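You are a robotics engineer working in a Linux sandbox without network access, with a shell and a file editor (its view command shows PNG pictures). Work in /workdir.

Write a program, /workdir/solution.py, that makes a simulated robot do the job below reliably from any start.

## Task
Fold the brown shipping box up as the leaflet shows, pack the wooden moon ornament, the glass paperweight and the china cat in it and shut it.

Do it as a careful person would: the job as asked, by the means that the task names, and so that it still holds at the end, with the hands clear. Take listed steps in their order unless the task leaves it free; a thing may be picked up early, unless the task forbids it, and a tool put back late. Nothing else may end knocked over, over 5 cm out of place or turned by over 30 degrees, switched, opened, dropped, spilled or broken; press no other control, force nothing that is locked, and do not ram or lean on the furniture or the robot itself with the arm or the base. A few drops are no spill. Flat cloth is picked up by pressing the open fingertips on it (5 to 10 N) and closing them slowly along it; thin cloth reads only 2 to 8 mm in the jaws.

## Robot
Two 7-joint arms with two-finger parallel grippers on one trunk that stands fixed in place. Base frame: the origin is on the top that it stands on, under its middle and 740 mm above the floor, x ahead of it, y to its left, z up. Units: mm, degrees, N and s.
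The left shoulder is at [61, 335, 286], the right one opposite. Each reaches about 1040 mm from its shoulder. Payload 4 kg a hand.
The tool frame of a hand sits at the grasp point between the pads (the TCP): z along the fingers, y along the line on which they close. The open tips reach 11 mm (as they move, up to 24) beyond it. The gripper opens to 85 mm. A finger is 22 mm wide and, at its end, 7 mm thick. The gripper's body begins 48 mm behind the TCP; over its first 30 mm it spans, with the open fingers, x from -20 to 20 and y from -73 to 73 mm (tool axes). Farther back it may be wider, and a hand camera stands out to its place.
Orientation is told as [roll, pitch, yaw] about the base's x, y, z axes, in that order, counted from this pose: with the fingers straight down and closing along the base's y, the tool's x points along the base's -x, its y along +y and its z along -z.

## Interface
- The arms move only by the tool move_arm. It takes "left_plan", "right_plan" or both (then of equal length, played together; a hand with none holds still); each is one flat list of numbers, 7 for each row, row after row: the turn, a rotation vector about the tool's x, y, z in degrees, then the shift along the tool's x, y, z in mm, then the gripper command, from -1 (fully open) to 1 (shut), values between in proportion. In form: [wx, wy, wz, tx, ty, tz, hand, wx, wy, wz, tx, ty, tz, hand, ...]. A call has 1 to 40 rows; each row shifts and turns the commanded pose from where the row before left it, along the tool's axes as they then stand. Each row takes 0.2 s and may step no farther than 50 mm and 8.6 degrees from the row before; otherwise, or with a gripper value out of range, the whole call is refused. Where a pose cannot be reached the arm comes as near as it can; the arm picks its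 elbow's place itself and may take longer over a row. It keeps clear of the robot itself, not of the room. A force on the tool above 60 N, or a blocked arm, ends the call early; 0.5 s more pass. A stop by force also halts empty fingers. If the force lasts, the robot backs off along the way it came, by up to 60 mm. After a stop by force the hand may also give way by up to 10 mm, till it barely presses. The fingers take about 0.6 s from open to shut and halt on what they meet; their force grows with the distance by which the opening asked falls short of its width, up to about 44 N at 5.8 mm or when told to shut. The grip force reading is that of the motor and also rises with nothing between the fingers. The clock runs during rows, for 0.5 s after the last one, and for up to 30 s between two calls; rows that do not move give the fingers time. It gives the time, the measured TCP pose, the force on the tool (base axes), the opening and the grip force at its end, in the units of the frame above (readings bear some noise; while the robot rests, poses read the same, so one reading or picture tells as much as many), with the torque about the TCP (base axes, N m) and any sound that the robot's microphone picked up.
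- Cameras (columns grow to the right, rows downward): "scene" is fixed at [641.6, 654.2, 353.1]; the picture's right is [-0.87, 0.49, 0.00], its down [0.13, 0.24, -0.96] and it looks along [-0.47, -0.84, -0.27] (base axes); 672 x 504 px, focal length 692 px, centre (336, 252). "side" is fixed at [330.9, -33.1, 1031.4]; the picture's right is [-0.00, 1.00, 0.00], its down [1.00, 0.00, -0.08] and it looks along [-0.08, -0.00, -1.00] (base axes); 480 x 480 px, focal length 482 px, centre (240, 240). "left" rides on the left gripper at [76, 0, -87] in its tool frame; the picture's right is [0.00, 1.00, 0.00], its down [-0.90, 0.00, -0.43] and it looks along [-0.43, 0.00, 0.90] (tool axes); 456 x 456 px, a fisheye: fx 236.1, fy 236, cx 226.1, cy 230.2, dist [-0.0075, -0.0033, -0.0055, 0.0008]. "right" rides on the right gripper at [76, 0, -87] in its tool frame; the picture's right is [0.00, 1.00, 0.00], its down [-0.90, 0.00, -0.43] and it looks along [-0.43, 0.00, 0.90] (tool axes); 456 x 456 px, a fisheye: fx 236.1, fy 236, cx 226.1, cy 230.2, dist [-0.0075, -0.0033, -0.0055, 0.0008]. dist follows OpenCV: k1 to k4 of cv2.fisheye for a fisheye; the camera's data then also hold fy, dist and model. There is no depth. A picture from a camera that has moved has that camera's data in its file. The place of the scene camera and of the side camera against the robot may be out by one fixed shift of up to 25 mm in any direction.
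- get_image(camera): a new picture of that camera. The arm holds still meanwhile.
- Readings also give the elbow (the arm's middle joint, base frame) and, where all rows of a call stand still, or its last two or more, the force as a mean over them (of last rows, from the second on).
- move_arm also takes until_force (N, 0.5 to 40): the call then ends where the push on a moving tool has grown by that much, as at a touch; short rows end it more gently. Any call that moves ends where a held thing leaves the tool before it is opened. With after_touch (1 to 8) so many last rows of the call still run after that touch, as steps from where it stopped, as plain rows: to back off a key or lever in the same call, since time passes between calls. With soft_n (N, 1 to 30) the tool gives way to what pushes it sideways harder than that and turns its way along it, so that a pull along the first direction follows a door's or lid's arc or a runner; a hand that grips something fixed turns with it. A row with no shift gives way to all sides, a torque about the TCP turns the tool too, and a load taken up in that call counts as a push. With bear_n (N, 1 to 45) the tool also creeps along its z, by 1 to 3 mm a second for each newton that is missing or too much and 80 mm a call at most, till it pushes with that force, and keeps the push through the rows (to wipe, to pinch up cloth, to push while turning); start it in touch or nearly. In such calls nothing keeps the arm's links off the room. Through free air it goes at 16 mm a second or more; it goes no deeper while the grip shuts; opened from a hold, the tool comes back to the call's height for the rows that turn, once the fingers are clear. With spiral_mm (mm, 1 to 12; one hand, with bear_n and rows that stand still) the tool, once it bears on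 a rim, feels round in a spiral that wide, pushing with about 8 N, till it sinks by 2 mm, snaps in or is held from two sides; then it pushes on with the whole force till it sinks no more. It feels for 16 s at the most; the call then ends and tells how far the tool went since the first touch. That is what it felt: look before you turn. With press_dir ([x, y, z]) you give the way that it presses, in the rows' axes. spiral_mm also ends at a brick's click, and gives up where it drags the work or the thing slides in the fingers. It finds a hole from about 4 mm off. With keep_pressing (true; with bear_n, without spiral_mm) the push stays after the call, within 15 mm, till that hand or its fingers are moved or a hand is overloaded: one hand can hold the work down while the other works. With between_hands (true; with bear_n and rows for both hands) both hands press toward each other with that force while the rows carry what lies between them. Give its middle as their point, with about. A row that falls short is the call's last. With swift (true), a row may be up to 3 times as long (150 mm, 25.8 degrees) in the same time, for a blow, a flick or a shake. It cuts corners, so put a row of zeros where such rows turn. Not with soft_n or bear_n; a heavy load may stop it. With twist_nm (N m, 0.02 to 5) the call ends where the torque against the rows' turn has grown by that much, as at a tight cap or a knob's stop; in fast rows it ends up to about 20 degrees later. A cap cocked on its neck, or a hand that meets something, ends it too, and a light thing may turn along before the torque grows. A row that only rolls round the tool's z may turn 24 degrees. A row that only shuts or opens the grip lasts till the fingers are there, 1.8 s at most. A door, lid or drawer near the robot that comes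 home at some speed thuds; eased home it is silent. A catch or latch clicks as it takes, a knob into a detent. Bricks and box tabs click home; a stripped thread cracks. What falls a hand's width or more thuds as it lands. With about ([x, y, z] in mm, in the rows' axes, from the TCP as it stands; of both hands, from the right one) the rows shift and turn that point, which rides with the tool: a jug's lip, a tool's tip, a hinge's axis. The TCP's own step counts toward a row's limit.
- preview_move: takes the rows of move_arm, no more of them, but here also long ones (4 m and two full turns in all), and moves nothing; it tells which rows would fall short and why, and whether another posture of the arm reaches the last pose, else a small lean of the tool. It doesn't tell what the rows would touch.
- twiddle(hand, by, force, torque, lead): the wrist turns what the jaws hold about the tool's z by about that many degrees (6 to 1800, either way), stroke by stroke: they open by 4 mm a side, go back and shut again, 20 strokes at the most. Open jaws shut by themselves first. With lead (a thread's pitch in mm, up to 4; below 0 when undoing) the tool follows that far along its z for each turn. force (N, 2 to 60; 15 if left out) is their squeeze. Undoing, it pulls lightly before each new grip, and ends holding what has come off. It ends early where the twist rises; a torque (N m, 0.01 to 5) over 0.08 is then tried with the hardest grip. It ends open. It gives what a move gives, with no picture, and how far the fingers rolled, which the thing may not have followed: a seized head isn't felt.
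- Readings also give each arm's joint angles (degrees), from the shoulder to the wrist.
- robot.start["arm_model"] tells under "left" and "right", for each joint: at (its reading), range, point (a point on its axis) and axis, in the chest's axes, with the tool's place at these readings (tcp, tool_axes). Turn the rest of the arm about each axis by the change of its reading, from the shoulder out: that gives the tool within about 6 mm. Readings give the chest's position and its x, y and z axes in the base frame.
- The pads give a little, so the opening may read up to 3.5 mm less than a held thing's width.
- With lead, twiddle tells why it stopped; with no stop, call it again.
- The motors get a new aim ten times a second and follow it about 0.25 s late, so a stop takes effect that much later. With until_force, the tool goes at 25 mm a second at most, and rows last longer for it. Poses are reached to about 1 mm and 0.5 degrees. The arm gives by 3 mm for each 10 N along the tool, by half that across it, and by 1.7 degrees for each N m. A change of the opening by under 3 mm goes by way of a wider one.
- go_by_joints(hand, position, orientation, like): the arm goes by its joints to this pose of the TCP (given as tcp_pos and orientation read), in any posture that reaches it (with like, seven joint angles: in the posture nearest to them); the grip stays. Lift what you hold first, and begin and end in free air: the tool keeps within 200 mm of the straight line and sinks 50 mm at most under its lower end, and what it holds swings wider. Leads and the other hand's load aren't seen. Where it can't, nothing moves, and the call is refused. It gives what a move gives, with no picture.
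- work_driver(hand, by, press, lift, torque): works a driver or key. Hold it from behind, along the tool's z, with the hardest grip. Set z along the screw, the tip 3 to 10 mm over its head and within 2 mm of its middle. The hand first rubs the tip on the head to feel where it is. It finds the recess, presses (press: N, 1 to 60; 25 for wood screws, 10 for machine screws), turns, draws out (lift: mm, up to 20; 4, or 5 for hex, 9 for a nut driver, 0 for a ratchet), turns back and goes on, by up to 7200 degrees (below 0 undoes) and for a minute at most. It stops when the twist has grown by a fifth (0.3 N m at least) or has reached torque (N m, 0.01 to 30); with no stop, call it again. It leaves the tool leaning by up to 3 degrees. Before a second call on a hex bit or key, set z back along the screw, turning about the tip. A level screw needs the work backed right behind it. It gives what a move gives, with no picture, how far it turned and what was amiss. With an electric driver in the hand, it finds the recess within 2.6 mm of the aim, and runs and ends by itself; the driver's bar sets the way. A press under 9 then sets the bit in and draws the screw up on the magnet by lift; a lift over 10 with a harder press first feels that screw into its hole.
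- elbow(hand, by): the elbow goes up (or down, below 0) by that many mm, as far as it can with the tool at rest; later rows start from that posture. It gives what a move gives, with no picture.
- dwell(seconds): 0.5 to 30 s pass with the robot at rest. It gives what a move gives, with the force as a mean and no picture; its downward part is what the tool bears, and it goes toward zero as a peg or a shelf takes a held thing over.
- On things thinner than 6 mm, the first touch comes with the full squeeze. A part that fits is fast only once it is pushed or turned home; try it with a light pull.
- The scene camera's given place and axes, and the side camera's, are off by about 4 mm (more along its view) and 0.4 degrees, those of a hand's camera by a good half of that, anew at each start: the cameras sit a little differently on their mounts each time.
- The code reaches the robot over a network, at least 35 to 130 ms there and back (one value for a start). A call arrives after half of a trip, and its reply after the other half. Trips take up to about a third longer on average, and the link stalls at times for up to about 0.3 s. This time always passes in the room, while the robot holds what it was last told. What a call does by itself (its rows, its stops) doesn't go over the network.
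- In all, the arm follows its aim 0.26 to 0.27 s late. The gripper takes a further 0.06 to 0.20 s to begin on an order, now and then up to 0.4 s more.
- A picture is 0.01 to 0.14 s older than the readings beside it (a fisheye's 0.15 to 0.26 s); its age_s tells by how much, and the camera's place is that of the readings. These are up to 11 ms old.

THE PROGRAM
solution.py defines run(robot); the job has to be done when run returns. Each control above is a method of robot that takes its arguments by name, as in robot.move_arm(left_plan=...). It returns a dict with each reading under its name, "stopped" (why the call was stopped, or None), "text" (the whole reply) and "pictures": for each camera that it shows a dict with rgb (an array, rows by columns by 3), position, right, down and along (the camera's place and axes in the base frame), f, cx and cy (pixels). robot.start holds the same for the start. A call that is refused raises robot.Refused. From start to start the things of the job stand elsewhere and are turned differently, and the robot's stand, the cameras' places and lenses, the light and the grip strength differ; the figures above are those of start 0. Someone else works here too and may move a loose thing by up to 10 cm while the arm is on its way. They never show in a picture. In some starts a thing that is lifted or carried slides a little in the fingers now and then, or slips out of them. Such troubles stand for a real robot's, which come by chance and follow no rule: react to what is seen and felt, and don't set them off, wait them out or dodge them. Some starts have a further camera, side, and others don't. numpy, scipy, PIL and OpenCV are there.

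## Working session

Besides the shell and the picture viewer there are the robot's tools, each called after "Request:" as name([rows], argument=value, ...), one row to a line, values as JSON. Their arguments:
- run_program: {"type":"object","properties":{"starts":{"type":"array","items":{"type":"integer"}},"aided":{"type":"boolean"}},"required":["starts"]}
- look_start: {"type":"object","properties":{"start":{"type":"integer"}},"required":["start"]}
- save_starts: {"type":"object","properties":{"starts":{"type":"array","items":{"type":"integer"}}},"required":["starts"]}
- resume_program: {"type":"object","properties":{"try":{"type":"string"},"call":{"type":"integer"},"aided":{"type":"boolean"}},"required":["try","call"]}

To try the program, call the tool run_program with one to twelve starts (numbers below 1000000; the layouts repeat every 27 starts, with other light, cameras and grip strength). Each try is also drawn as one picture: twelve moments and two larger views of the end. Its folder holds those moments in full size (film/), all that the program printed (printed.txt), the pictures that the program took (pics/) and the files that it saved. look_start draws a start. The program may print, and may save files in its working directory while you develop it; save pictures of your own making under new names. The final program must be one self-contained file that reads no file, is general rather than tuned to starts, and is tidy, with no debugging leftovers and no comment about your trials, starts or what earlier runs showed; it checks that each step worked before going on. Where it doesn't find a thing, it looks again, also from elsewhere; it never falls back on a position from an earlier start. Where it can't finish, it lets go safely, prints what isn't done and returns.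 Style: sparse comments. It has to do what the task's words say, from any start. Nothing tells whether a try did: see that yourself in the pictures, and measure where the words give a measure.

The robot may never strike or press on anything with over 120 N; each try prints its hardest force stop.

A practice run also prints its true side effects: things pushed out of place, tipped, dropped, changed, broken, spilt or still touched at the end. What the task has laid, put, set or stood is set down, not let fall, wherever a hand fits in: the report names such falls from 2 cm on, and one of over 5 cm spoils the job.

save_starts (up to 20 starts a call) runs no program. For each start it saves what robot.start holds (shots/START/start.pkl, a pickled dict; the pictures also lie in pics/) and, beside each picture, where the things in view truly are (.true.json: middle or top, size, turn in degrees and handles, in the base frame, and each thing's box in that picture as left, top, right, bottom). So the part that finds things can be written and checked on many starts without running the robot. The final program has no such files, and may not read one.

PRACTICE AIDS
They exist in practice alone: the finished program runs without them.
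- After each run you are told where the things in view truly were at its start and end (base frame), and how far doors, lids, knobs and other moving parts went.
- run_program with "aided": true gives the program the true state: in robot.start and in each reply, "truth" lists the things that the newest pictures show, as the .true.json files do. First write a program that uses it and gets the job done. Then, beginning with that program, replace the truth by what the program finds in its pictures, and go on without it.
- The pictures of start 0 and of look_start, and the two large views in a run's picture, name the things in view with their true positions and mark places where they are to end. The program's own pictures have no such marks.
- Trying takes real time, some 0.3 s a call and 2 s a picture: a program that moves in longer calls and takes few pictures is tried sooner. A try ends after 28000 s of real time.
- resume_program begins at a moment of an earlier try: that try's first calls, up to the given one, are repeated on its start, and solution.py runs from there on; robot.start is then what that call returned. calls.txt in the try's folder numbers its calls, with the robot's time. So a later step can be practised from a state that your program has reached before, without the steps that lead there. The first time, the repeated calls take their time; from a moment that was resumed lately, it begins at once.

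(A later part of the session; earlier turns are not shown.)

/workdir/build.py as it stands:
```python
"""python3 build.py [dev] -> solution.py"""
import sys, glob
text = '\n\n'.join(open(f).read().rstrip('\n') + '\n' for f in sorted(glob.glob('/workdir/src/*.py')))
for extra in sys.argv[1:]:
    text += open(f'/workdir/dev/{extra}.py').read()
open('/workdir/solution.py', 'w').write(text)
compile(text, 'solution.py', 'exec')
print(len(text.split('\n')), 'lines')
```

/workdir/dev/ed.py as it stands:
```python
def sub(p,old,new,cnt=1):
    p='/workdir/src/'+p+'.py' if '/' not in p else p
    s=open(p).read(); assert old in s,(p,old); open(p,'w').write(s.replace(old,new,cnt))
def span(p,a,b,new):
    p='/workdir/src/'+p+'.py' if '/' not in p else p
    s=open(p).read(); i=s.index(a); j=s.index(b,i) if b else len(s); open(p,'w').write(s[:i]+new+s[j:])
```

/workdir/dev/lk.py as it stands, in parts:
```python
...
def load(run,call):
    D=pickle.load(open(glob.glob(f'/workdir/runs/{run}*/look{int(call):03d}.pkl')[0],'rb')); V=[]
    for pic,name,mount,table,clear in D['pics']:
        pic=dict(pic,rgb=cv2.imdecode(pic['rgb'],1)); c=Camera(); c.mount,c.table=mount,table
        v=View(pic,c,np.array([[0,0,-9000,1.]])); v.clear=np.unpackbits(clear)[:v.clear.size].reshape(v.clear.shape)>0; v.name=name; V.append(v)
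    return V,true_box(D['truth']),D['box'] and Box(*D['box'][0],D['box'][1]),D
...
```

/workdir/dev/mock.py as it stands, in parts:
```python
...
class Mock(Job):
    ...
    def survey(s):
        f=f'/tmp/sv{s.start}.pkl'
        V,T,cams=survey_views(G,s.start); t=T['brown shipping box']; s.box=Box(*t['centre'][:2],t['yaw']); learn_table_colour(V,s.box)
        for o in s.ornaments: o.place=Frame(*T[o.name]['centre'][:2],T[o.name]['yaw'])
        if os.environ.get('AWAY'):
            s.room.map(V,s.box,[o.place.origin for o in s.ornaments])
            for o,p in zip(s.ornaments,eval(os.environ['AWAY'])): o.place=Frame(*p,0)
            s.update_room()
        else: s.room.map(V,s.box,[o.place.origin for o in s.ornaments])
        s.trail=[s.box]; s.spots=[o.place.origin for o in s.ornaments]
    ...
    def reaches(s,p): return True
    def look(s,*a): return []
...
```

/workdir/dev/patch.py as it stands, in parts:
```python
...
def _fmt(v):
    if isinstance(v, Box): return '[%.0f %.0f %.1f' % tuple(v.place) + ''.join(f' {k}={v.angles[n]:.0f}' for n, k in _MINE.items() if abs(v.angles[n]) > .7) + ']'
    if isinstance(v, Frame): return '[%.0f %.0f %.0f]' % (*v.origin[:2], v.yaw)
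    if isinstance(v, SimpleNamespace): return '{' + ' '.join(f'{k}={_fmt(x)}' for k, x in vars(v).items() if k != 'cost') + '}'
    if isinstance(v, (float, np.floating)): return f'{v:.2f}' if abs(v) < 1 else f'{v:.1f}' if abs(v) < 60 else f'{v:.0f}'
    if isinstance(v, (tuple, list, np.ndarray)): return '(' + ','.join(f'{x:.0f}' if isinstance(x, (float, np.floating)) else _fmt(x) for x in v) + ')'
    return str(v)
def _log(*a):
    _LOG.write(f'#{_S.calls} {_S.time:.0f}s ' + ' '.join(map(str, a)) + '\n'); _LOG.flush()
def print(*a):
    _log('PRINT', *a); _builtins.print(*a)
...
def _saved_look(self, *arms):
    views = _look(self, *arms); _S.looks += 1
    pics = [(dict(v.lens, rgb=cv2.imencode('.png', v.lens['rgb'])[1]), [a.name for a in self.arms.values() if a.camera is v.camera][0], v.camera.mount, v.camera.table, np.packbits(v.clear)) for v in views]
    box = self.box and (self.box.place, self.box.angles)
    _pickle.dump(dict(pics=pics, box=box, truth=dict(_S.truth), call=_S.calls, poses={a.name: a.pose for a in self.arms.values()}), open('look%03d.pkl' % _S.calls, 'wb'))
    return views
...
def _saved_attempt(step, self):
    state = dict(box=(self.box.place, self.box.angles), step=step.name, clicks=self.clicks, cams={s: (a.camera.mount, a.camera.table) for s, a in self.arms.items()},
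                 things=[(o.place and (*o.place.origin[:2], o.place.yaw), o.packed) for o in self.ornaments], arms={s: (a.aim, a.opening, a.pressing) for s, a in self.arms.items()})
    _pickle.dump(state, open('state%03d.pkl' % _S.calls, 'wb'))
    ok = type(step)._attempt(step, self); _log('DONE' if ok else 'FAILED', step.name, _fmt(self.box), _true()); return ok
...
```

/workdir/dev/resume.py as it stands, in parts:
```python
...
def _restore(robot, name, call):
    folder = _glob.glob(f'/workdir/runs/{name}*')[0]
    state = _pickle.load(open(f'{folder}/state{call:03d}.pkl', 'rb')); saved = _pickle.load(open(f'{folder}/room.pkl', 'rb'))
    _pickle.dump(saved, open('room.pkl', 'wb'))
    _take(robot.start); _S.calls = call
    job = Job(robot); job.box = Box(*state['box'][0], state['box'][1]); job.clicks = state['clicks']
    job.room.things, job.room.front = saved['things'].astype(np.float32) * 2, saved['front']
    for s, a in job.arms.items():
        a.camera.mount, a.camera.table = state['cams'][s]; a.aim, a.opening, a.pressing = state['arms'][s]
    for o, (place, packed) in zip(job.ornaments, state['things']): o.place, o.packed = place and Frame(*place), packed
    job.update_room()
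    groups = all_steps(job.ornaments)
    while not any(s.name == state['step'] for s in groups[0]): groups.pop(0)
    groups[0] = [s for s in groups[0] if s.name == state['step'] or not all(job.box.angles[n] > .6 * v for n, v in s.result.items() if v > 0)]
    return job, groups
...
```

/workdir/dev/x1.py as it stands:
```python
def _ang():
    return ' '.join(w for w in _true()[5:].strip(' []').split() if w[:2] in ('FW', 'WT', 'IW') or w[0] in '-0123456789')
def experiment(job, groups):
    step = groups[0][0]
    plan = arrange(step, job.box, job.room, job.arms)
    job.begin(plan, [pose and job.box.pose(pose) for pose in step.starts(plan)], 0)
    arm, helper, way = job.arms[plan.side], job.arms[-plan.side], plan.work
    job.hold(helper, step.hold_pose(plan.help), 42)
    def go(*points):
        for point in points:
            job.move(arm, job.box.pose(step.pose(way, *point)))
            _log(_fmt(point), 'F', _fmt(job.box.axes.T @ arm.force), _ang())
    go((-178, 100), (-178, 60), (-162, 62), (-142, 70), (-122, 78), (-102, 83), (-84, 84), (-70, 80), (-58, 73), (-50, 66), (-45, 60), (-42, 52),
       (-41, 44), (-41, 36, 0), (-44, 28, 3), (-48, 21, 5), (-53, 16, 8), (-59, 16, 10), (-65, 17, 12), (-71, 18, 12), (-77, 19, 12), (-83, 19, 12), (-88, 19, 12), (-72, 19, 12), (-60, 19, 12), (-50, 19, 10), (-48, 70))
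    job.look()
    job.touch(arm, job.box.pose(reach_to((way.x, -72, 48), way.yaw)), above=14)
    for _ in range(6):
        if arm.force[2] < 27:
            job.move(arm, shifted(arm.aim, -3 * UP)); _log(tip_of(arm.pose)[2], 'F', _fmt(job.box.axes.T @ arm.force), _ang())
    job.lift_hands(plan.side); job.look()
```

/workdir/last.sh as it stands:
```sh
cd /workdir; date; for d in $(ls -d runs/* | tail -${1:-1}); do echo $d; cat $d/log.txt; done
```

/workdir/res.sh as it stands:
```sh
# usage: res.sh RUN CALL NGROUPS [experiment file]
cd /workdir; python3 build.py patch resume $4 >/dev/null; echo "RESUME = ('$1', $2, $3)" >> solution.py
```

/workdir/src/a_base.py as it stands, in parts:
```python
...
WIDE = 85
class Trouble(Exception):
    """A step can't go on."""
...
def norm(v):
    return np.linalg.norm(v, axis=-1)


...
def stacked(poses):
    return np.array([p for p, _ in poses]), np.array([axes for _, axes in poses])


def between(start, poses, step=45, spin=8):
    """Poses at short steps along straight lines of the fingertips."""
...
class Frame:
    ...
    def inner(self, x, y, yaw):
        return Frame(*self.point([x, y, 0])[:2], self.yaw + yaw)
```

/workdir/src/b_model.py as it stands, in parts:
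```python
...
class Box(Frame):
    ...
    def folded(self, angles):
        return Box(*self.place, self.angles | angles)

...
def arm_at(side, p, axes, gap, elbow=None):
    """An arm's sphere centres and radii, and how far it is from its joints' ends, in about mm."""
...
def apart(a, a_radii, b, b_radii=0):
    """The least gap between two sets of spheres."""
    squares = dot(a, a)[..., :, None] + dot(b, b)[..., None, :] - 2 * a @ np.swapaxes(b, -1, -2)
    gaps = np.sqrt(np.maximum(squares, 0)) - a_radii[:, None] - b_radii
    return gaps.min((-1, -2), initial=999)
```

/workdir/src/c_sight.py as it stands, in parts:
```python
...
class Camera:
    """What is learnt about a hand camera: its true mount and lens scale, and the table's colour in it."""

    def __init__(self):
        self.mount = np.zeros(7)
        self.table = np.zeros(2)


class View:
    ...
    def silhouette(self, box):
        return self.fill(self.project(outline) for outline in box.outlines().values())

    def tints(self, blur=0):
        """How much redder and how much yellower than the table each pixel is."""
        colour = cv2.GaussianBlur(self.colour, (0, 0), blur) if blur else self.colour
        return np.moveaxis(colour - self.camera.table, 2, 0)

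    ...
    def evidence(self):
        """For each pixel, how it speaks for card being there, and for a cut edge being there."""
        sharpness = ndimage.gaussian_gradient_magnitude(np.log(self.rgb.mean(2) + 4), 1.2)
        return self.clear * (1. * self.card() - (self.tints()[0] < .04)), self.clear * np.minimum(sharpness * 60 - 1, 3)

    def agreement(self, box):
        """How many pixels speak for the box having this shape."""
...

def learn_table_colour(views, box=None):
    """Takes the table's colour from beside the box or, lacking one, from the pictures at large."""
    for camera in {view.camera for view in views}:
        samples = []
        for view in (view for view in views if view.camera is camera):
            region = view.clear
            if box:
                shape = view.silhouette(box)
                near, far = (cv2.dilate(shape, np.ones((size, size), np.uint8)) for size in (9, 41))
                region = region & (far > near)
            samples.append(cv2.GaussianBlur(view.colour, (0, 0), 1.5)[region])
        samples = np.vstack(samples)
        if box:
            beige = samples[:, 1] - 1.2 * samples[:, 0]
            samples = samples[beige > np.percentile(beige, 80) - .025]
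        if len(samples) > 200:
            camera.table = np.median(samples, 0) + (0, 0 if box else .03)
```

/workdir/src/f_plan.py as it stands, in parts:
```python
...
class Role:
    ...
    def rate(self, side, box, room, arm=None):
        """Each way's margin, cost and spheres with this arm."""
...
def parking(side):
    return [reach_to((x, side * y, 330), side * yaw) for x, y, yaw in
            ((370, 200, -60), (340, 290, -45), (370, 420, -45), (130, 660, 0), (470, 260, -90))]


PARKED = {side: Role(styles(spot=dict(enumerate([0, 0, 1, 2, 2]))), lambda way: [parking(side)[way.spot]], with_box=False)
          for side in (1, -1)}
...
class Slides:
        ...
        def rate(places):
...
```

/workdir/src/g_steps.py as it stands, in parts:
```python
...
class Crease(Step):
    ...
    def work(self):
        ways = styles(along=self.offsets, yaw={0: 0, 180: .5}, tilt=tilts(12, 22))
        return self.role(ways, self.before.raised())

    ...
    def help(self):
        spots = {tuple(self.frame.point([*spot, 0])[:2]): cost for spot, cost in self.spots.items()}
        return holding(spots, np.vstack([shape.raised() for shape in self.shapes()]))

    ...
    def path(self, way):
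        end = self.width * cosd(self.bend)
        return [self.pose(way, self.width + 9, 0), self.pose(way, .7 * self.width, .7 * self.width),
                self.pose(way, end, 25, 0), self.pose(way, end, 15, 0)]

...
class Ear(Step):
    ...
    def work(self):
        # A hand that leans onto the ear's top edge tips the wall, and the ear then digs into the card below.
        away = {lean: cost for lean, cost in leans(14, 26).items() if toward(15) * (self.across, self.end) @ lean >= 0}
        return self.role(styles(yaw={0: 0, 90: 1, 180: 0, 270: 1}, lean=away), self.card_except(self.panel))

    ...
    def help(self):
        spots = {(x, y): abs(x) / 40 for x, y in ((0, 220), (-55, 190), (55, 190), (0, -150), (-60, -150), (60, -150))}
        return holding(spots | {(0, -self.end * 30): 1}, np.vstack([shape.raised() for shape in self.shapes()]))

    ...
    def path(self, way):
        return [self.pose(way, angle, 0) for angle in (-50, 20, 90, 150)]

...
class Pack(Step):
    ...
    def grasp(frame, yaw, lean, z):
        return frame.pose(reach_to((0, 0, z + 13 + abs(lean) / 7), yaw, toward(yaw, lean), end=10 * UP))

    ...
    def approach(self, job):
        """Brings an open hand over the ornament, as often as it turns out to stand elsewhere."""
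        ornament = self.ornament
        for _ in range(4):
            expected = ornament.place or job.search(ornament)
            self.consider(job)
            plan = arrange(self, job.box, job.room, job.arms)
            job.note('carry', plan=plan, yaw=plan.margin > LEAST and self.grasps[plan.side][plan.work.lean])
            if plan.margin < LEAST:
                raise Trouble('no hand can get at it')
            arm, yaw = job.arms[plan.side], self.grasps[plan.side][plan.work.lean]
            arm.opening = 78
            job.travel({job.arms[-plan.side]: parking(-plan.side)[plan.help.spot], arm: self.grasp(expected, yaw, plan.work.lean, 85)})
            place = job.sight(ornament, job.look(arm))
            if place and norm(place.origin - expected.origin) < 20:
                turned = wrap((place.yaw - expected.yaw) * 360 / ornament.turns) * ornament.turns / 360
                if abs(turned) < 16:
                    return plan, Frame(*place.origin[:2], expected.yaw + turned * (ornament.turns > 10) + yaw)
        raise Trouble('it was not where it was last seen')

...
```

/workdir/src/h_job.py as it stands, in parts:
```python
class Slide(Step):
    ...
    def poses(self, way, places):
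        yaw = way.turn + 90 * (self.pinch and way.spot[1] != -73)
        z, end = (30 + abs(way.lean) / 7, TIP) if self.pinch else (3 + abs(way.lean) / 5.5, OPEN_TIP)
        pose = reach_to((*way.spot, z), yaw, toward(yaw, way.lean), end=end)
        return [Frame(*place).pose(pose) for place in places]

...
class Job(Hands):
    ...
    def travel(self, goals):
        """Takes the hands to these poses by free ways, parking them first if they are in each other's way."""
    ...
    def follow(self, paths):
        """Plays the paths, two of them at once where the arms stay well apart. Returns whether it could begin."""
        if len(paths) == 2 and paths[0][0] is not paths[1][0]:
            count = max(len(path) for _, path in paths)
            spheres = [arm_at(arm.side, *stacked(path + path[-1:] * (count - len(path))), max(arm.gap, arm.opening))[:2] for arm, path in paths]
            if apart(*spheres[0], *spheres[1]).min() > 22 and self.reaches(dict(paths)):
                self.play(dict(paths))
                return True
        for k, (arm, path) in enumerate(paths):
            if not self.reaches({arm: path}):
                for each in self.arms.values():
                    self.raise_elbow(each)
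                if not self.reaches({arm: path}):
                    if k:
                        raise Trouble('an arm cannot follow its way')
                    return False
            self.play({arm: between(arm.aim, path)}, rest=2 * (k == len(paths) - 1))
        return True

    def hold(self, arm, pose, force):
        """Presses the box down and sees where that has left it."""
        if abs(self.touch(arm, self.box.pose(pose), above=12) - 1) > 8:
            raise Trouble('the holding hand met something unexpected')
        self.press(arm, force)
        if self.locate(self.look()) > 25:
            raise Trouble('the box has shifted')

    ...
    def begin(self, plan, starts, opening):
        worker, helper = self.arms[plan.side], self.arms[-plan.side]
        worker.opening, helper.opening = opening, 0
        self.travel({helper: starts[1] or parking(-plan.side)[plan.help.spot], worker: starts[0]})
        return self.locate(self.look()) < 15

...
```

View /workdir/m1.png

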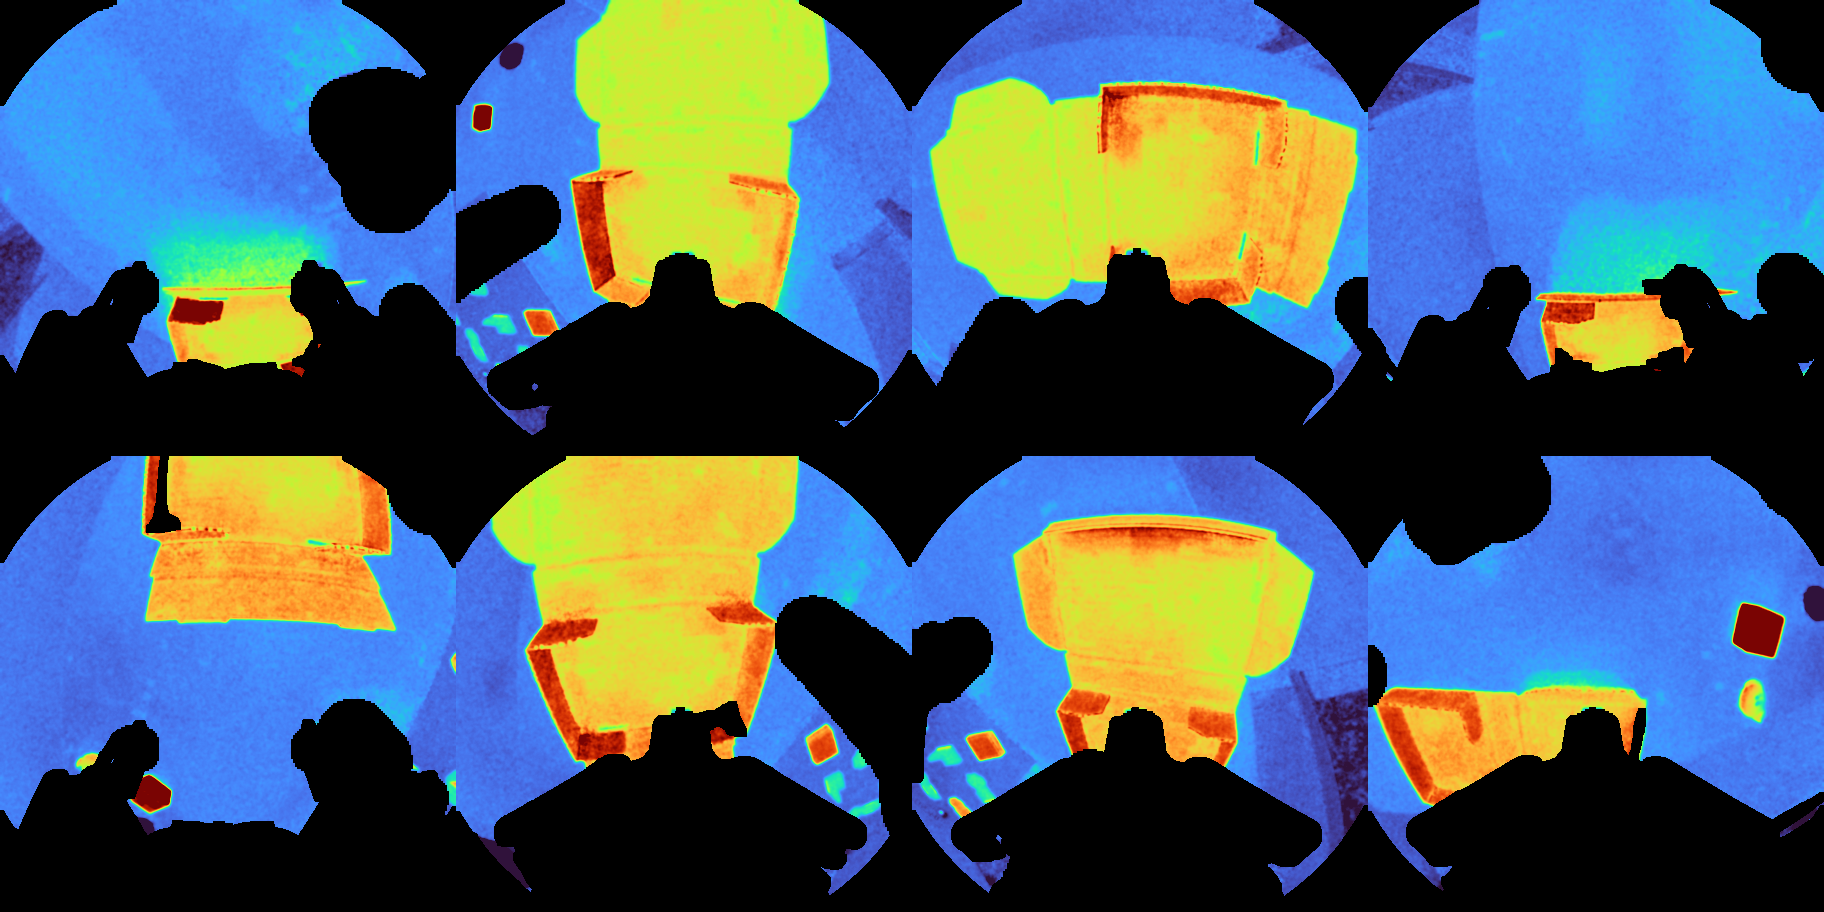

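```bash
cd /workdir/dev; python3 - <<'EOF'
from ed import *
sub('c_sight', '''its true mount and lens scale, and the table's colour in it."""''', '''its true mount and lens scale, the table's colour and the card's redness."""''')
sub('c_sight', """        self.table = np.zeros(2)
""", """        self.table, self.card = np.zeros(2), .13
""")
sub('c_sight', """        return self.clear * (1. * self.card() - (self.tints()[0] < .04)), self.clear * np.minimum(sharpness * 60 - 1, 3)
""", """        redness = self.tints()[0] / self.camera.card
        return self.clear * np.clip(6 * (redness - .72), -1, 1), self.clear * np.minimum(sharpness * 60 - 1, 3)
""")
span('c_sight', "def learn_table_colour", None, '''def learn_colours(views, box=None):
    """Takes the colours from the box and beside it or, lacking one, the table's from the pictures at large."""
    for camera in {view.camera for view in views}:
        table, card = [], [np.zeros((0, 2))]
        for view in (view for view in views if view.camera is camera):
            region, colour = view.clear, cv2.GaussianBlur(view.colour, (0, 0), 1.5)
            if box:
                shape = view.silhouette(box)
                near, far = (cv2.dilate(shape, np.ones((size, size), np.uint8)) for size in (9, 41))
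                card.append(colour[region & (shape > 0)])
                region = region & (far > near)
            table.append(colour[region])
        table, card = np.vstack(table), np.vstack(card)
        if box:
            beige = table[:, 1] - 1.2 * table[:, 0]
            table = table[beige > np.percentile(beige, 80) - .025]
        if len(table) > 200:
            camera.table = np.median(table, 0) + (0, 0 if box else .03)
        if len(card) > 200:
            camera.card = np.clip(np.median(card[:, 0]) - camera.table[0], .09, .17)
''')
sub('h_job', "learn_table_colour", "learn_colours", 9)
sub('/workdir/dev/mock.py', "learn_table_colour", "learn_colours", 9)
sub('h_job', """                if not self.reaches({arm: path}):
                    if k:
                        raise Trouble('an arm cannot follow its way')
                    return False
""", """                if not self.reaches({arm: path}):
                    return False
""")
sub('h_job', "Returns whether it could begin.", "Returns whether they could be followed.")
sub('h_job', """    def hold(self, arm, pose, force):""", '''    def clear_of(self, arm, poses):
        """A parking place for the other hand that leaves this arm free at these poses."""
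        rated = PARKED[-arm.side].rate(-arm.side, None, self.room, self.arms[-arm.side])
        gaps = apart(rated.centres, rated.radii, *arm_at(arm.side, *stacked(poses), WIDE)[:2]).min(1)
        return parking(-arm.side)[(np.minimum(rated.margins, gaps - 20) - rated.costs).argmax()]

    def hold(self, arm, pose, force):''')
sub('g_steps', """            job.travel({job.arms[-plan.side]: parking(-plan.side)[plan.help.spot], arm: self.grasp(expected, yaw, plan.work.lean, 85)})
""", """            over = self.grasp(expected, yaw, plan.work.lean, 85)
            drop = self.grasp(job.box.inner(*ornament.slot, 0), plan.work.yaw, plan.work.lean, 65)
            job.travel({job.arms[-plan.side]: job.clear_of(arm, between(over, [drop], 150, 40) + [over]), arm: over})
""")
sub('/workdir/dev/patch.py', "v.camera.mount, v.camera.table, np.packbits", "v.camera.mount, np.r_[v.camera.table, v.camera.card], np.packbits")
sub('/workdir/dev/patch.py', "(a.camera.mount, a.camera.table) for", "(a.camera.mount, np.r_[a.camera.table, a.camera.card]) for")
sub('/workdir/dev/resume.py', "a.camera.mount, a.camera.table = state['cams'][s]; a.aim", "a.camera.mount, t = state['cams'][s]; a.camera.table, a.camera.card = t[:2], [*t, .125][2]; a.aim")
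sub('/workdir/dev/lk.py', "c.mount,c.table=mount,table", "c.mount,c.table,c.card=mount,table[:2],[*table,.125][2]")
sub('/workdir/dev/x1.py', """    step = groups[0][0]
""", """    job.box = job.box.folded(groups[0][0].result); step = groups[1][0]
    for a in job.arms.values(): a.aim, a.pressing = a.pose, False
""")
sub('/workdir/dev/x1.py', """    job.begin(plan,""", """    _log(_fmt(plan))
    job.begin(plan,""")
EOF
cat > t13.py <<'EOF'
from lk import *
# replays the angle measurement of saved looks: run:call:panel
for a in sys.argv[1:]:
    run,c,p=a.split(':'); V,t,b,D=load(run,c)
    R=range(0,91,8); S=np.array([sum(v.agreement(b.folded({p:x})) for v in V) for x in R]); print(a,'true',t.angles[p],'best',R[S.argmax()],(S-S.max()).round())
EOF
python3 t13.py 052_start48:207:front 052_start48:238:front 052_start17:196:front; cd ..; bash res.sh 052_start17 167 1 x1
```

```text
052_start48:207:front true 44.8 best 48 [-9943. -9635. -8232. -6514. -3703. -1814.     0. -1092. -1929. -2471.
 -2342. -2133.]
052_start48:238:front true 47.2 best 48 [-8919. -8681. -7462. -5854. -3421. -2139.     0.  -224. -1534. -1888.
 -1760. -1425.]
052_start17:196:front true 48.9 best 56 [-15715. -14470. -13390.  -9969.  -6370.  -2916.   -283.      0.  -2196.
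  -3198.  -3724.  -5254.]
```

Request:
resume_program(try="052_start17", call=196, aided=true)

```text
start 17: the simulator could not run this start; take another
```

```bash
cd /workdir; bash last.sh | cut -c1-200
```

```text
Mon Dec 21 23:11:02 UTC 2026
runs/052_start48
#19 30s survey box=[198 119 326.4] front=395 things=([105 560 30],[248 532 0],[312 630 154]) true=((104,557,14),(249,530,16),(314,630,14)) TRUE [199 119 -34.0]
#19 30s plan step=folding the right side up plan={score=13.4 margin=20.0 side=-1 work={along=0 yaw=0 tilt=0} help={spot=(-60,0) yaw=180 lean=(-0,-20)}} 
#25 49s locate box=[198 119 326.4] share=0.99 TRUE [199 119 -34.0]
#30 56s locate box=[199 120 326.4] share=0.95 TRUE [199 119 -34.0]
#34 63s edge beyond=-2.3 give=14.9 ground=0.18 force=21.7 
#44 84s locate box=[196 120 326.2 RS=89 RFE=-28 RBE=-27] share=0.98 TRUE [197 121 -34.0 RS=90 RFE=-28 RBE=-28]
#44 84s choose scores=(-12251,-11967,-12071,-11185,-10280,-9087,-7875,-6684,-5402,-4491,-4016,-3650,-2027,-2872,-2669,-3604,-3790,-2170,0,-1997,-3422,-3708,-3944,-4131,-4412) 
#44 84s locate box=[196 120 326.2 RS=91 RFE=-29 RBE=-27] share=0.98 TRUE [197 121 -34.0 RS=90 RFE=-28 RBE=-28]
#44 84s DONE folding the right side up [196 120 326.2 RS=91 RFE=-29 RBE=-27] TRUE [197 121 -34.0 RS=90 RFE=-28 RBE=-28]
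#44 84s plan step=folding the left side up plan={score=13.7 margin=18.3 side=-1 work={along=0 yaw=0 tilt=12} help={spot=(60,-0) yaw=270 lean=(0,0)}} 
#53 101s locate box=[197 120 326.0 RS=91 RFE=-29 RBE=-25] share=0.98 TRUE [197 121 -34.0 RS=90 RFE=-28 RBE=-28]
#58 107s locate box=[198 120 325.9 RS=92 RFE=-28 RBE=-25] share=0.90 TRUE [197 121 -34.0 RS=90 RFE=-28 RBE=-28]
#64 116s edge beyond=-11.5 give=17.0 ground=0.91 force=20.9 
#74 136s locate box=[205 113 326.1 RS=92 LS=86 RFE=-28 LFE=-19 RBE=-25 LBE=-23] share=0.87 TRUE [205 114 -34.0 RS=90 LS=86 RFE=-28 LFE=-13 RBE=-28 LBE=-13]
#74 136s choose scores=(-12942,-12840,-12446,-12606,-12531,-11859,-11079,-10231,-9009,-7282,-5307,-6093,-4367,-4615,-4578,-3797,-2106,0,-1955,-3925,-4990,-5640,-5534,-5237,-5580) 
#74 136s locate box=[205 113 326.1 RS=92 LS=86 RFE=-28 LFE=-19 RBE=-25 LBE=-23] share=0.87 TRUE [205 114 -34.0 RS=90 LS=86 RFE=-28 LFE=-13 RBE=-28 LBE=-13]
#74 136s DONE folding the left side up [205 113 326.1 RS=92 LS=86 RFE=-28 LFE=-19 RBE=-25 LBE=-23] TRUE [205 114 -34.0 RS=90 LS=86 RFE=-28 LFE=-13 RBE=-28 LBE=-13]
#74 136s plan step=folding the right back ear in plan={score=15.8 margin=20.0 side=1 work={yaw=0 lean=(0,14)} help={spot=(0,-30) yaw=180 lean=(0,0)}} 
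#81 147s locate box=[203 114 326.1 RS=91 LS=87 RFE=-29 LFE=-13 RBE=-29 LBE=-23] share=0.93 TRUE [205 114 -34.0 RS=90 LS=86 RFE=-28 LFE=-13 RBE=-28 LBE=-13]
#86 153s locate box=[202 114 326.1 RS=92 LS=87 RFE=-29 LFE=-12 RBE=-27 LBE=-23] share=0.81 TRUE [205 115 -34.0 RS=90 LS=86 RFE=-28 LFE=-13 RBE=-28 LBE=-13]
#88 158s ear force=(0,1,-0) 
#96 170s locate box=[204 115 326.2 RS=88 LS=87 RFE=-28 LFE=-13 RBE=89 LBE=-23] share=0.97 TRUE [205 115 -34.0 RS=86 LS=86 RFE=-28 LFE=-13 RBE=85 LBE=-13]
#96 170s choose scores=(-207,-1979,-1898,-1857,-2017,-1958,-1883,-1905,-1821,-1705,-1518,-1337,-1181,-918,0,-324,-902,-795) 
#96 170s locate box=[204 114 326.1 RS=86 LS=87 RFE=-27 LFE=-13 RBE=81 LBE=-23] share=0.97 TRUE [205 115 -34.0 RS=86 LS=86 RFE=-28 LFE=-13 RBE=85 LBE=-13]
#96 170s DONE folding the right back ear in [204 114 326.1 RS=86 LS=87 RFE=-27 LFE=-13 RBE=81 LBE=-23] TRUE [205 115 -34.0 RS=86 LS=86 RFE=-28 LFE=-13 RBE=85 LBE=-13]
#96 170s plan step=folding the right front ear in plan={score=14.9 margin=20.0 side=-1 work={yaw=180 lean=(14,0)} help={spot=(0,220) yaw=0 lean=(0,20)}} 
#101 176s locate box=[204 114 326.2 RS=87 LS=88 RFE=-28 LFE=-15 RBE=81 LBE=-17] share=0.98 TRUE [205 115 -34.0 RS=86 LS=86 RFE=-28 LFE=-13 RBE=85 LBE=-13]
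#106 182s locate box=[204 114 326.3 RS=87 LS=87 RFE=-29 LFE=-17 RBE=81 LBE=-15] share=0.98 TRUE [205 115 -34.0 RS=86 LS=86 RFE=-28 LFE=-13 RBE=85 LBE=-13]
#108 186s ear force=(0,-0,-0) 
#116 199s locate box=[204 114 326.2 RS=86 LS=88 RFE=90 LFE=-14 RBE=81 LBE=-13] share=0.99 TRUE [205 115 -34.0 RS=87 LS=86 RFE=89 LFE=-13 RBE=85 LBE=-13]
#116 199s choose scores=(0,-1554,-1429,-1320,-1354,-1343,-1275,-1094,-920,-971,-903,-698,-512,-312,-139,-1,-801,-840) 
#116 199s locate box=[203 114 326.2 RS=86 LS=88 RFE=89 LFE=-14 RBE=81 LBE=-13] share=0.98 TRUE [205 115 -34.0 RS=87 LS=86 RFE=89 LFE=-13 RBE=85 LBE=-13]
#116 199s DONE folding the right front ear in [203 114 326.2 RS=86 LS=88 RFE=89 LFE=-14 RBE=81 LBE=-13] TRUE [205 115 -34.0 RS=87 LS=86 RFE=89 LFE=-13 RBE=85 LBE=-13]
#116 199s plan step=folding the left front ear in plan={score=7.2 margin=11.2 side=-1 work={yaw=90 lean=(0,0)} help={spot=(0,220) yaw=0 lean=(0,0)}} 
#120 205s locate box=[204 114 326.5 RS=88 LS=86 RFE=91 LFE=-14 RBE=81 LBE=-11] share=0.95 TRUE [205 115 -34.0 RS=87 LS=86 RFE=89 LFE=-13 RBE=85 LBE=-13]
#125 210s locate box=[204 113 326.5 RS=86 LS=85 RFE=92 LFE=-13 RBE=81 LBE=-9] share=0.92 TRUE [205 115 -34.0 RS=87 LS=86 RFE=89 LFE=-13 RBE=85 LBE=-13]
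#127 215s ear force=(-1,-0,0) 
#135 228s locate box=[204 114 326.4 RS=87 LS=84 RFE=92 LFE=90 RBE=81 LBE=-11] share=0.98 TRUE [205 115 -34.0 RS=87 LS=82 RFE=89 LFE=88 RBE=85 LBE=-13]
#135 228s choose scores=(-1,-1794,-1912,-2012,-2062,-2112,-2029,-1783,-1408,-1295,-1265,-1176,-1108,-865,-571,0,-393,-543) 
#135 228s locate box=[204 114 326.4 RS=87 LS=83 RFE=92 LFE=90 RBE=81 LBE=-12] share=0.98 TRUE [205 115 -34.0 RS=87 LS=82 RFE=89 LFE=88 RBE=85 LBE=-13]
#135 228s DONE folding the left front ear in [204 114 326.4 RS=87 LS=83 RFE=92 LFE=90 RBE=81 LBE=-12] TRUE [205 115 -34.0 RS=87 LS=82 RFE=89 LFE=88 RBE=85 LBE=-13]
#135 228s place place=(254,134,316) promise=14.0 now=-46.0 step=folding the left back ear in 
#135 228s slide place=(254,134,316) stop=(254,134,316) plan={score=18.8 margin=20.0 side=-1 work={spot=(-103,0) turn=0 lean=0} help={spot=1}} 
#139 257s locate box=[205 113 326.4 RS=88 LS=82 RFE=90 LFE=90 RBE=83 LBE=-13] share=0.99 TRUE [205 115 -34.0 RS=87 LS=82 RFE=89 LFE=88 RBE=85 LBE=-13]
#147 269s locate box=[256 137 316.1 RS=86 LS=89 RFE=91 LFE=91 RBE=84 LBE=-12] share=0.95 TRUE [257 137 -44.0 RS=87 LS=86 RFE=89 LFE=88 RBE=85 LBE=-13]
#147 269s plan step=folding the left back ear in plan={score=14.9 margin=20.0 side=1 work={yaw=0 lean=(0,26)} help={spot=(0,-150) yaw=90 lean=(0,0)}} 
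#151 273s locate box=[257 137 316.5 RS=85 LS=88 RFE=92 LFE=91 RBE=84 LBE=-13] share=0.96 TRUE [257 137 -44.0 RS=87 LS=86 RFE=89 LFE=88 RBE=85 LBE=-13]
#156 278s locate box=[255 137 316.3 RS=86 LS=88 RFE=92 LFE=91 RBE=84 LBE=-13] share=0.84 TRUE [257 137 -44.0 RS=87 LS=86 RFE=89 LFE=88 RBE=85 LBE=-13]
#158 283s ear force=(-1,0,-0) 
#166 296s locate box=[257 137 316.3 RS=87 LS=84 RFE=93 LFE=91 RBE=84 LBE=90] share=0.94 TRUE [258 137 -44.0 RS=87 LS=82 RFE=89 LFE=88 RBE=85 LBE=88]
#166 296s choose scores=(0,-2091,-2243,-2385,-2422,-2486,-2403,-2060,-1641,-1372,-1092,-885,-806,-792,-471,-0,-437,-501) 
#166 296s locate box=[257 137 316.3 RS=87 LS=84 RFE=93 LFE=90 RBE=84 LBE=90] share=0.94 TRUE [258 137 -44.0 RS=87 LS=82 RFE=89 LFE=88 RBE=85 LBE=88]
#166 296s DONE folding the left back ear in [257 137 316.3 RS=87 LS=84 RFE=93 LFE=90 RBE=84 LBE=90] TRUE [258 137 -44.0 RS=87 LS=82 RFE=89 LFE=88 RBE=85 LBE=88]
#166 296s plan step=raising the front plan={score=13.8 margin=19.7 side=1 work={hand=1 yaw=-90 lean=0} help={spot=(40,50) yaw=90 lean=(20,0)}} 
#171 302s preview_move left hand would fall short: row 11, 12 (row 11: the arm would meet the other arm; short by 23.0 mm and 5.0 degrees; another posture of the arm reaches the last pose)
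#172 302s preview_move left hand would fall short: row 11, 12 (row 11: the arm would meet the other arm; short by 23.0 mm and 5.0 degrees; another posture of the arm reaches the last pose)
#172 302s PRINT Before raising the front: an arm cannot follow its way.
#176 306s locate box=[257 137 316.1 RS=87 LS=85 RFE=93 LFE=90 RBE=84 LBE=90] share=0.99 TRUE [258 137 -44.0 RS=87 LS=82 RFE=89 LFE=88 RBE=85 LBE=88]
#176 306s plan step=raising the front plan={score=13.6 margin=20.0 side=1 work={hand=1 yaw=-90 lean=0} help={spot=(40,50) yaw=90 lean=(20,0)}} 
#182 316s locate box=[258 137 315.8 RS=85 LS=84 RFE=93 LFE=90 RBE=84 LBE=90] share=0.98 TRUE [258 137 -44.0 RS=87 LS=82 RFE=89 LFE=88 RBE=85 LBE=88]
#187 321s locate box=[258 137 315.9 RS=83 LS=83 RFE=93 LFE=90 RBE=83 LBE=90] share=0.87 TRUE [258 137 -44.0 RS=83 LS=82 RFE=89 LFE=88 RBE=85 LBE=88]
#195 333s front edge y=-164 force=4.4 push=10.4 ground=0.41 
#207 352s locate box=[261 138 316.1 RS=82 LS=84 RFE=93 LFE=90 RBE=83 LBE=90 FW=48 WT=2 IW=1] share=0.52 TRUE [260 139 -44.0 RS=82 LS=82 RFE=89 LFE=88 RBE=85 LBE=88 FW=45 WT=1 IW=1]
#207 352s choose scores=(-2374,-1320,-792,0,-369,-1305,-1834,-2374,-3483,-4446,-4662,-4528,-4600) 
#207 352s locate box=[261 138 316.1 RS=82 LS=84 RFE=93 LFE=90 RBE=83 LBE=90 FW=16 WT=2 IW=1] share=0.70 TRUE [260 139 -44.0 RS=82 LS=82 RFE=89 LFE=88 RBE=85 LBE=88 FW=45 WT=1 IW=1]
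#207 352s FAILED raising the front [261 138 316.1 RS=82 LS=84 RFE=93 LFE=90 RBE=83 LBE=90 FW=16 WT=2 IW=1] TRUE [260 139 -44.0 RS=82 LS=82 RFE=89 LFE=88 RBE=85 LBE=88 FW=45 WT=1 IW=1]
#207 352s plan step=raising the front plan={score=12.2 margin=19.5 side=1 work={hand=1 yaw=-90 lean=0} help={spot=(40,50) yaw=90 lean=(20,0)}} 
#212 356s locate box=[260 138 316.1 RS=82 LS=83 RFE=93 LFE=90 RBE=83 LBE=90 FW=16 WT=2 IW=1] share=0.69 TRUE [260 139 -44.0 RS=82 LS=82 RFE=89 LFE=88 RBE=85 LBE=88 FW=45 WT=1 IW=1]
#217 362s locate box=[260 139 316.0 RS=81 LS=82 RFE=93 LFE=90 RBE=83 LBE=90 FW=16 WT=2 IW=1] share=0.48 TRUE [261 140 -44.0 RS=82 LS=82 RFE=89 LFE=88 RBE=85 LBE=88 FW=45 WT=1 IW=1]
#226 375s front edge y=-162 force=1.3 push=14.7 ground=0.31 
#238 394s locate box=[262 141 316.2 RS=82 LS=83 RFE=93 LFE=90 RBE=83 LBE=90 FW=48 WT=2 IW=1] share=0.52 TRUE [261 142 -44.0 RS=82 LS=82 RFE=89 LFE=88 RBE=85 LBE=88 FW=47 WT=1 IW=1]
#238 394s choose scores=(-1674,-1189,-817,0,-609,-1180,-2633,-1674,-2900,-3967,-4251,-4031,-3971) 
#238 394s locate box=[262 141 316.2 RS=82 LS=83 RFE=93 LFE=89 RBE=83 LBE=90 FW=16 WT=2 IW=1] share=0.69 TRUE [261 142 -44.0 RS=82 LS=82 RFE=89 LFE=88 RBE=85 LBE=88 FW=47 WT=1 IW=1]
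#238 394s FAILED raising the front [262 141 316.2 RS=82 LS=83 RFE=93 LFE=89 RBE=83 LBE=90 FW=16 WT=2 IW=1] TRUE [261 142 -44.0 RS=82 LS=82 RFE=89 LFE=88 RBE=85 LBE=88 FW=47 WT=1 IW=1]
#238 394s plan step=raising the front plan={score=11.9 margin=16.9 side=-1 work={hand=1 yaw=90 lean=0} help={spot=(0,50) yaw=180 lean=(0,20)}} 
#239 394s preview_move left hand would fall short: row 4, 5, 6, 7, 8, 9, 10, 11, 12, 13, 14, 15 (row 4: the arm would meet the other arm; short by 33.0 mm and 7.0 degrees; another posture of the arm r
#240 394s preview_move left hand would fall short: row 4, 5, 6, 7, 8, 9, 10, 11, 12, 13, 14, 15 (row 4: the arm would meet the other arm; short by 33.0 mm and 7.0 degrees; another posture of the arm r
#241 394s preview_move left hand would fall short: row 4 (row 4: the arm would meet the other arm; short by 22.0 mm and 4.0 degrees; another posture of the arm reaches the last pose)
#242 394s preview_move left hand would fall short: row 4 (row 4: the arm would meet the other arm; short by 22.0 mm and 4.0 degrees; another posture of the arm reaches the last pose)
#250 417s locate box=[262 143 316.4 RS=82 LS=83 RFE=93 LFE=90 RBE=83 LBE=90 FW=46 WT=2 IW=1] share=0.97 TRUE [261 142 -44.0 RS=82 LS=82 RFE=89 LFE=88 RBE=85 LBE=88 FW=47 WT=1 IW=1]
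#255 423s locate box=[262 141 316.4 RS=83 LS=81 RFE=93 LFE=90 RBE=83 LBE=90 FW=47 WT=2 IW=1] share=0.87 TRUE [261 142 -44.0 RS=82 LS=82 RFE=89 LFE=88 RBE=85 LBE=88 FW=47 WT=1 IW=1]
#264 437s locate box=[261 142 316.3 RS=82 LS=82 RFE=93 LFE=90 RBE=83 LBE=90 FW=50 WT=2 IW=1] share=0.95 TRUE [262 142 -44.0 RS=82 LS=82 RFE=89 LFE=88 RBE=85 LBE=88 FW=50 WT=1 IW=1]
#264 437s choose scores=(0,-14268,-14664,-15894,-14875,-12831,-8551,-1205,-7740,-11316,-14808,-18536,-20940) 
#264 437s locate box=[261 142 316.3 RS=82 LS=83 RFE=93 LFE=90 RBE=83 LBE=90 FW=50 WT=2 IW=1] share=0.91 TRUE [262 142 -44.0 RS=82 LS=82 RFE=89 LFE=88 RBE=85 LBE=88 FW=50 WT=1 IW=1]
#264 437s DONE raising the front [261 142 316.3 RS=82 LS=83 RFE=93 LFE=90 RBE=83 LBE=90 FW=50 WT=2 IW=1] TRUE [262 142 -44.0 RS=82 LS=82 RFE=89 LFE=88 RBE=85 LBE=88 FW=50 WT=1 IW=1]
#264 437s PRINT The box is folded, packed and shut.
#266 446s END TRUE [262 142 -44.0 RS=82 LS=82 RFE=89 LFE=88 RBE=85 LBE=88 FW=50 WT=1 IW=1] cpu 91
```

```bash
cd /workdir; cat > last.sh <<'EOF'
# usage: last.sh [n] [pattern to drop]
cd /workdir; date; for d in $(ls -d runs/* | tail -${1:-1}); do echo $d; grep -v -E "${2:-locate|choose}" $d/log.txt | sed -E 's/ \[[^]]*\] TRUE/ TRUE/; s/plan=\{score=[^ ]* //; s/ (RS|LS|RFE|LFE|RBE|LBE)=(8[3-9]|9[0-3])//g; s/(folding|creasing) the //' | cut -c1-170 | tail -${3:-70}; done
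EOF
bash res.sh 052_start48 238 1 x1; sed -i "s/job.box = job.box.folded(groups\[0\]\[0\].result); step/job.box = job.box.folded(groups[0][0].result); step/" dev/x1.py; tail -2 solution.py
```

```text
    job.lift_hands(plan.side); job.look()
RESUME = ('052_start48', 238, 1)
```

Request:
resume_program(try="052_start48", call=264, aided=true)

```text
start 48: the program ran to its end; ended at 459 s after 25 calls; force stops 1, the hardest at 62 N; side effects: order box inner is still touched; order box back is still touched; picture: runs/054_start48/film.png
truly, at the start (base frame, mm): brown shipping box middle [199.0, 119.0, 2.0], turned -34.0 degrees; wooden moon ornament middle [104.0, 557.0, 14.0], turned 116.0 degrees; brown shipping box inside top [200.0, 121.0, 3.0], turned -34.0 degrees; glass paperweight middle [249.0, 530.0, 16.0], turned -83.0 degrees; china cat middle [314.0, 630.0, 14.0], turned 141.0 degrees; brown shipping box right side middle [300.0, 52.0, 2.0], turned to 0.0 degrees (shut 90.0, open 0.0); brown shipping box right back ear middle [355.0, 134.0, 2.0], turned to 0.0 degrees (shut 90.0, open 0.0); brown shipping box right front ear middle [244.0, -33.0, 2.0], turned to -0.0 degrees (shut 90.0, open 0.0); brown shipping box right lid wing middle [400.0, 221.0, 2.0], turned to 0.0 degrees (shut 90.0, open 0.0); wide tower middle [105.0, 820.0, 47.0], turned 90.0 degrees; brown shipping box back wall middle [254.0, 202.0, 2.0], turned to -0.0 degrees (shut 90.0, open 0.0); model tree middle [185.0, 820.0, 22.0], turned 90.0 degrees; brown shipping box front wall middle [144.0, 37.0, 2.0], turned to -0.0 degrees (shut 90.0, open 0.0); brown shipping box wall top middle [130.0, 15.0, 2.0], turned to -0.0 degrees (shut 90.0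, open 0.0); brown shipping box lid middle [306.0, 280.0, 2.0], turned to -0.0 degrees (shut 90.0, open 0.0); brown shipping box inner wall middle [116.0, -6.0, 2.0], turned to 0.0 degrees (shut 90.0, open 0.0)
truly, at the end (base frame, mm): brown shipping box middle [263.0, 143.0, 2.0], turned -42.0 degrees; wooden moon ornament middle [104.0, 557.0, 14.0], turned 116.0 degrees; brown shipping box inside top [264.0, 144.0, 3.0], turned -42.0 degrees; glass paperweight middle [249.0, 530.0, 16.0], turned -83.0 degrees; china cat middle [314.0, 630.0, 14.0], turned 141.0 degrees; brown shipping box inner wall middle [236.0, 113.0, 51.0], turned to 24.1 degrees (shut 90.0, open 0.0); brown shipping box back wall middle [330.0, 216.0, 2.0], turned to 0.0 degrees (shut 90.0, open 0.0); brown shipping box wall top middle [219.0, 95.0, 47.0], turned to 49.1 degrees (shut 90.0, open 0.0); brown shipping box front wall middle [214.0, 90.0, 24.0], turned to 101.0 degrees (shut 90.0, open 0.0); brown shipping box left back ear middle [254.0, 253.0, 30.0], turned to 85.2 degrees (shut 90.0, open 0.0); brown shipping box lid middle [393.0, 286.0, 2.0], turned to 0.0 degrees (shut 90.0, open 0.0); brown shipping box right back ear middle [373.0, 144.0, 30.0], turned to 85.8 degrees (shut 90.0, open 0.0); brown shipping box right front ear middle [295.0, 46.0, 28.0], turned to 143.8 degrees (shut 90.0, open 0.0); brown shipping box left front ear middle [163.0, 166.0, 28.0], turned to 143.6 degrees (shut 90.0, open 0.0); brown shipping box right side middle [341.0, 72.0, 23.0], turned to 73.7 degrees (shut 90.0, open 0.0); brown shipping box left side middle [185.0, 214.0, 23.0], turned to 73.8 degrees (shut 90.0, open 0.0)
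truly, parts that move: brown shipping box right side turns from 90 (shut) to 0 (open) degrees: 0 at the start, 0 to 153.6 on the way, 73.7 at the end; brown shipping box right back ear turns from 90 (shut) to 0 (open) degrees: 0 at the start, -55.4 to 150.4 on the way, 85.8 at the end; brown shipping box right front ear turns from 90 (shut) to 0 (open) degrees: -0 at the start, -55.4 to 155.6 on the way, 143.8 at the end; brown shipping box right lid wing turns from 90 (shut) to 0 (open) degrees: 0 at the start, 0 to 0 on the way, 0 at the end; brown shipping box back wall turns from 90 (shut) to 0 (open) degrees: -0 at the start, -0.1 to 2.4 on the way, 0 at the end; brown shipping box front wall turns from 90 (shut) to 0 (open) degrees: -0 at the start, -0 to 102.7 on the way, 101 at the end; brown shipping box wall top turns from 90 (shut) to 0 (open) degrees: -0 at the start, -0.1 to 53 on the way, 49.1 at the end; brown shipping box lid turns from 90 (shut) to 0 (open) degrees: -0 at the start, -0.2 to 0.7 on the way, 0 at the end
TROUBLE stopped in row 3 (right hand): the force on the tool passed its limit at 62 N (the readings are from after the stop); the commanded pose is now the measured one
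```

```bash
cd /workdir; ls runs | tail -3; bash last.sh
```

```text
052_start17
052_start48
054_start48
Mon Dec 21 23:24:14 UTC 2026
runs/054_start48
#238 0s {score=11.6 margin=19.8 side=-1 work={x=0 yaw=90 tilt=12} help={spot=(0,100) yaw=90 lean=(0,20)}}
#248 442s (-178,100) F (-0,-0,-0) 261 142 -42.0 FW=50 WT=1 IW=1
#249 443s (-178,60) F (0,0,-1) 261 142 -42.0 FW=50 WT=1 IW=1
#250 444s (-162,62) F (0,1,0) 261 142 -42.0 FW=50 WT=1 IW=1
#251 445s (-142,70) F (-0,-0,1) 261 142 -42.0 FW=62 WT=2 IW=1
#252 446s (-122,78) F (-0,-1,0) 261 142 -42.0 FW=73 WT=2 IW=2
#253 447s (-102,83) F (-0,-1,1) 261 142 -42.0 FW=84 WT=3 IW=3
#254 448s (-84,84) F (1,-3,2) 261 142 -42.0 FW=92 WT=9 IW=7
#255 450s (-70,80) F (-1,-4,2) 261 142 -42.0 FW=95 WT=20 IW=13
#256 451s (-58,73) F (2,-4,2) 261 142 -42.0 FW=100 WT=30 IW=12
#257 452s (-50,66) F (-0,-3,2) 261 142 -42.0 FW=101 WT=41 IW=12
#258 453s (-45,60) F (-0,-3,2) 261 142 -42.0 FW=102 WT=49 IW=12
#259 454s (-42,52) F (0,-5,9) 261 142 -42.0 FW=103 WT=53 IW=13
#260 456s (-41,44) F (1,-10,22) 261 142 -42.0 FW=103 WT=52 IW=16
#261 457s (-41,36,0) F (3,-14,34) 261 142 -42.0 FW=103 WT=50 IW=22
#262 458s (-44,28,3) F (4,-14,47) 261 142 -42.0 FW=102 WT=47 IW=26
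#263 459s STOP stopped in row 3 (right hand): the force on the tool passed its limit at 62 N (the readings are from after the stop); the commanded pose is now the measure
#263 459s PRINT TROUBLE stopped in row 3 (right hand): the force on the tool passed its limit at 62 N (the readings are from after the stop); the commanded pose is now th
#263 459s END TRUE [263 143 -42.0 RS=74 LS=74 RFE=144 LFE=144 FW=101 WT=49 IW=24] cpu 4
```

```bash
cd /workdir; python3 - <<'EOF'
import sys; sys.path.insert(0,'dev')
from ed import *
span('/workdir/dev/x1.py', "    go((-178, 100)", "    job.look()", """    go((-178, 100), (-178, 60), (-162, 62), (-142, 70), (-122, 78), (-102, 84), (-88, 84), (-79, 78.5), (-73, 71), (-69.5, 62), (-68.5, 55), (-68.5, 49), (-60, 50), (-50, 50), (-42, 49),
       (-41, 44), (-41, 36, 0), (-44, 28, 3), (-48, 21, 5), (-53, 16, 8), (-59, 16, 10), (-65, 17, 12), (-71, 18, 12), (-77, 19, 12), (-83, 19, 12), (-88, 19, 12), (-72, 19, 12), (-60, 19, 12), (-50, 19, 10), (-48, 70))
""")
sub('/workdir/dev/x1.py', "('FW', 'WT', 'IW')", "('FW', 'WT', 'IW', 'RS', 'LS', 'RF', 'LF')")
sub('/workdir/dev/x1.py', "_ang())\n    go", "_ang().replace('=', ''))\n            if norm(arm.force) > 35: raise Trouble('jam')\n    go")
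EOF
bash res.sh 052_start48 238 1 x1
```

```text
(no output)
```

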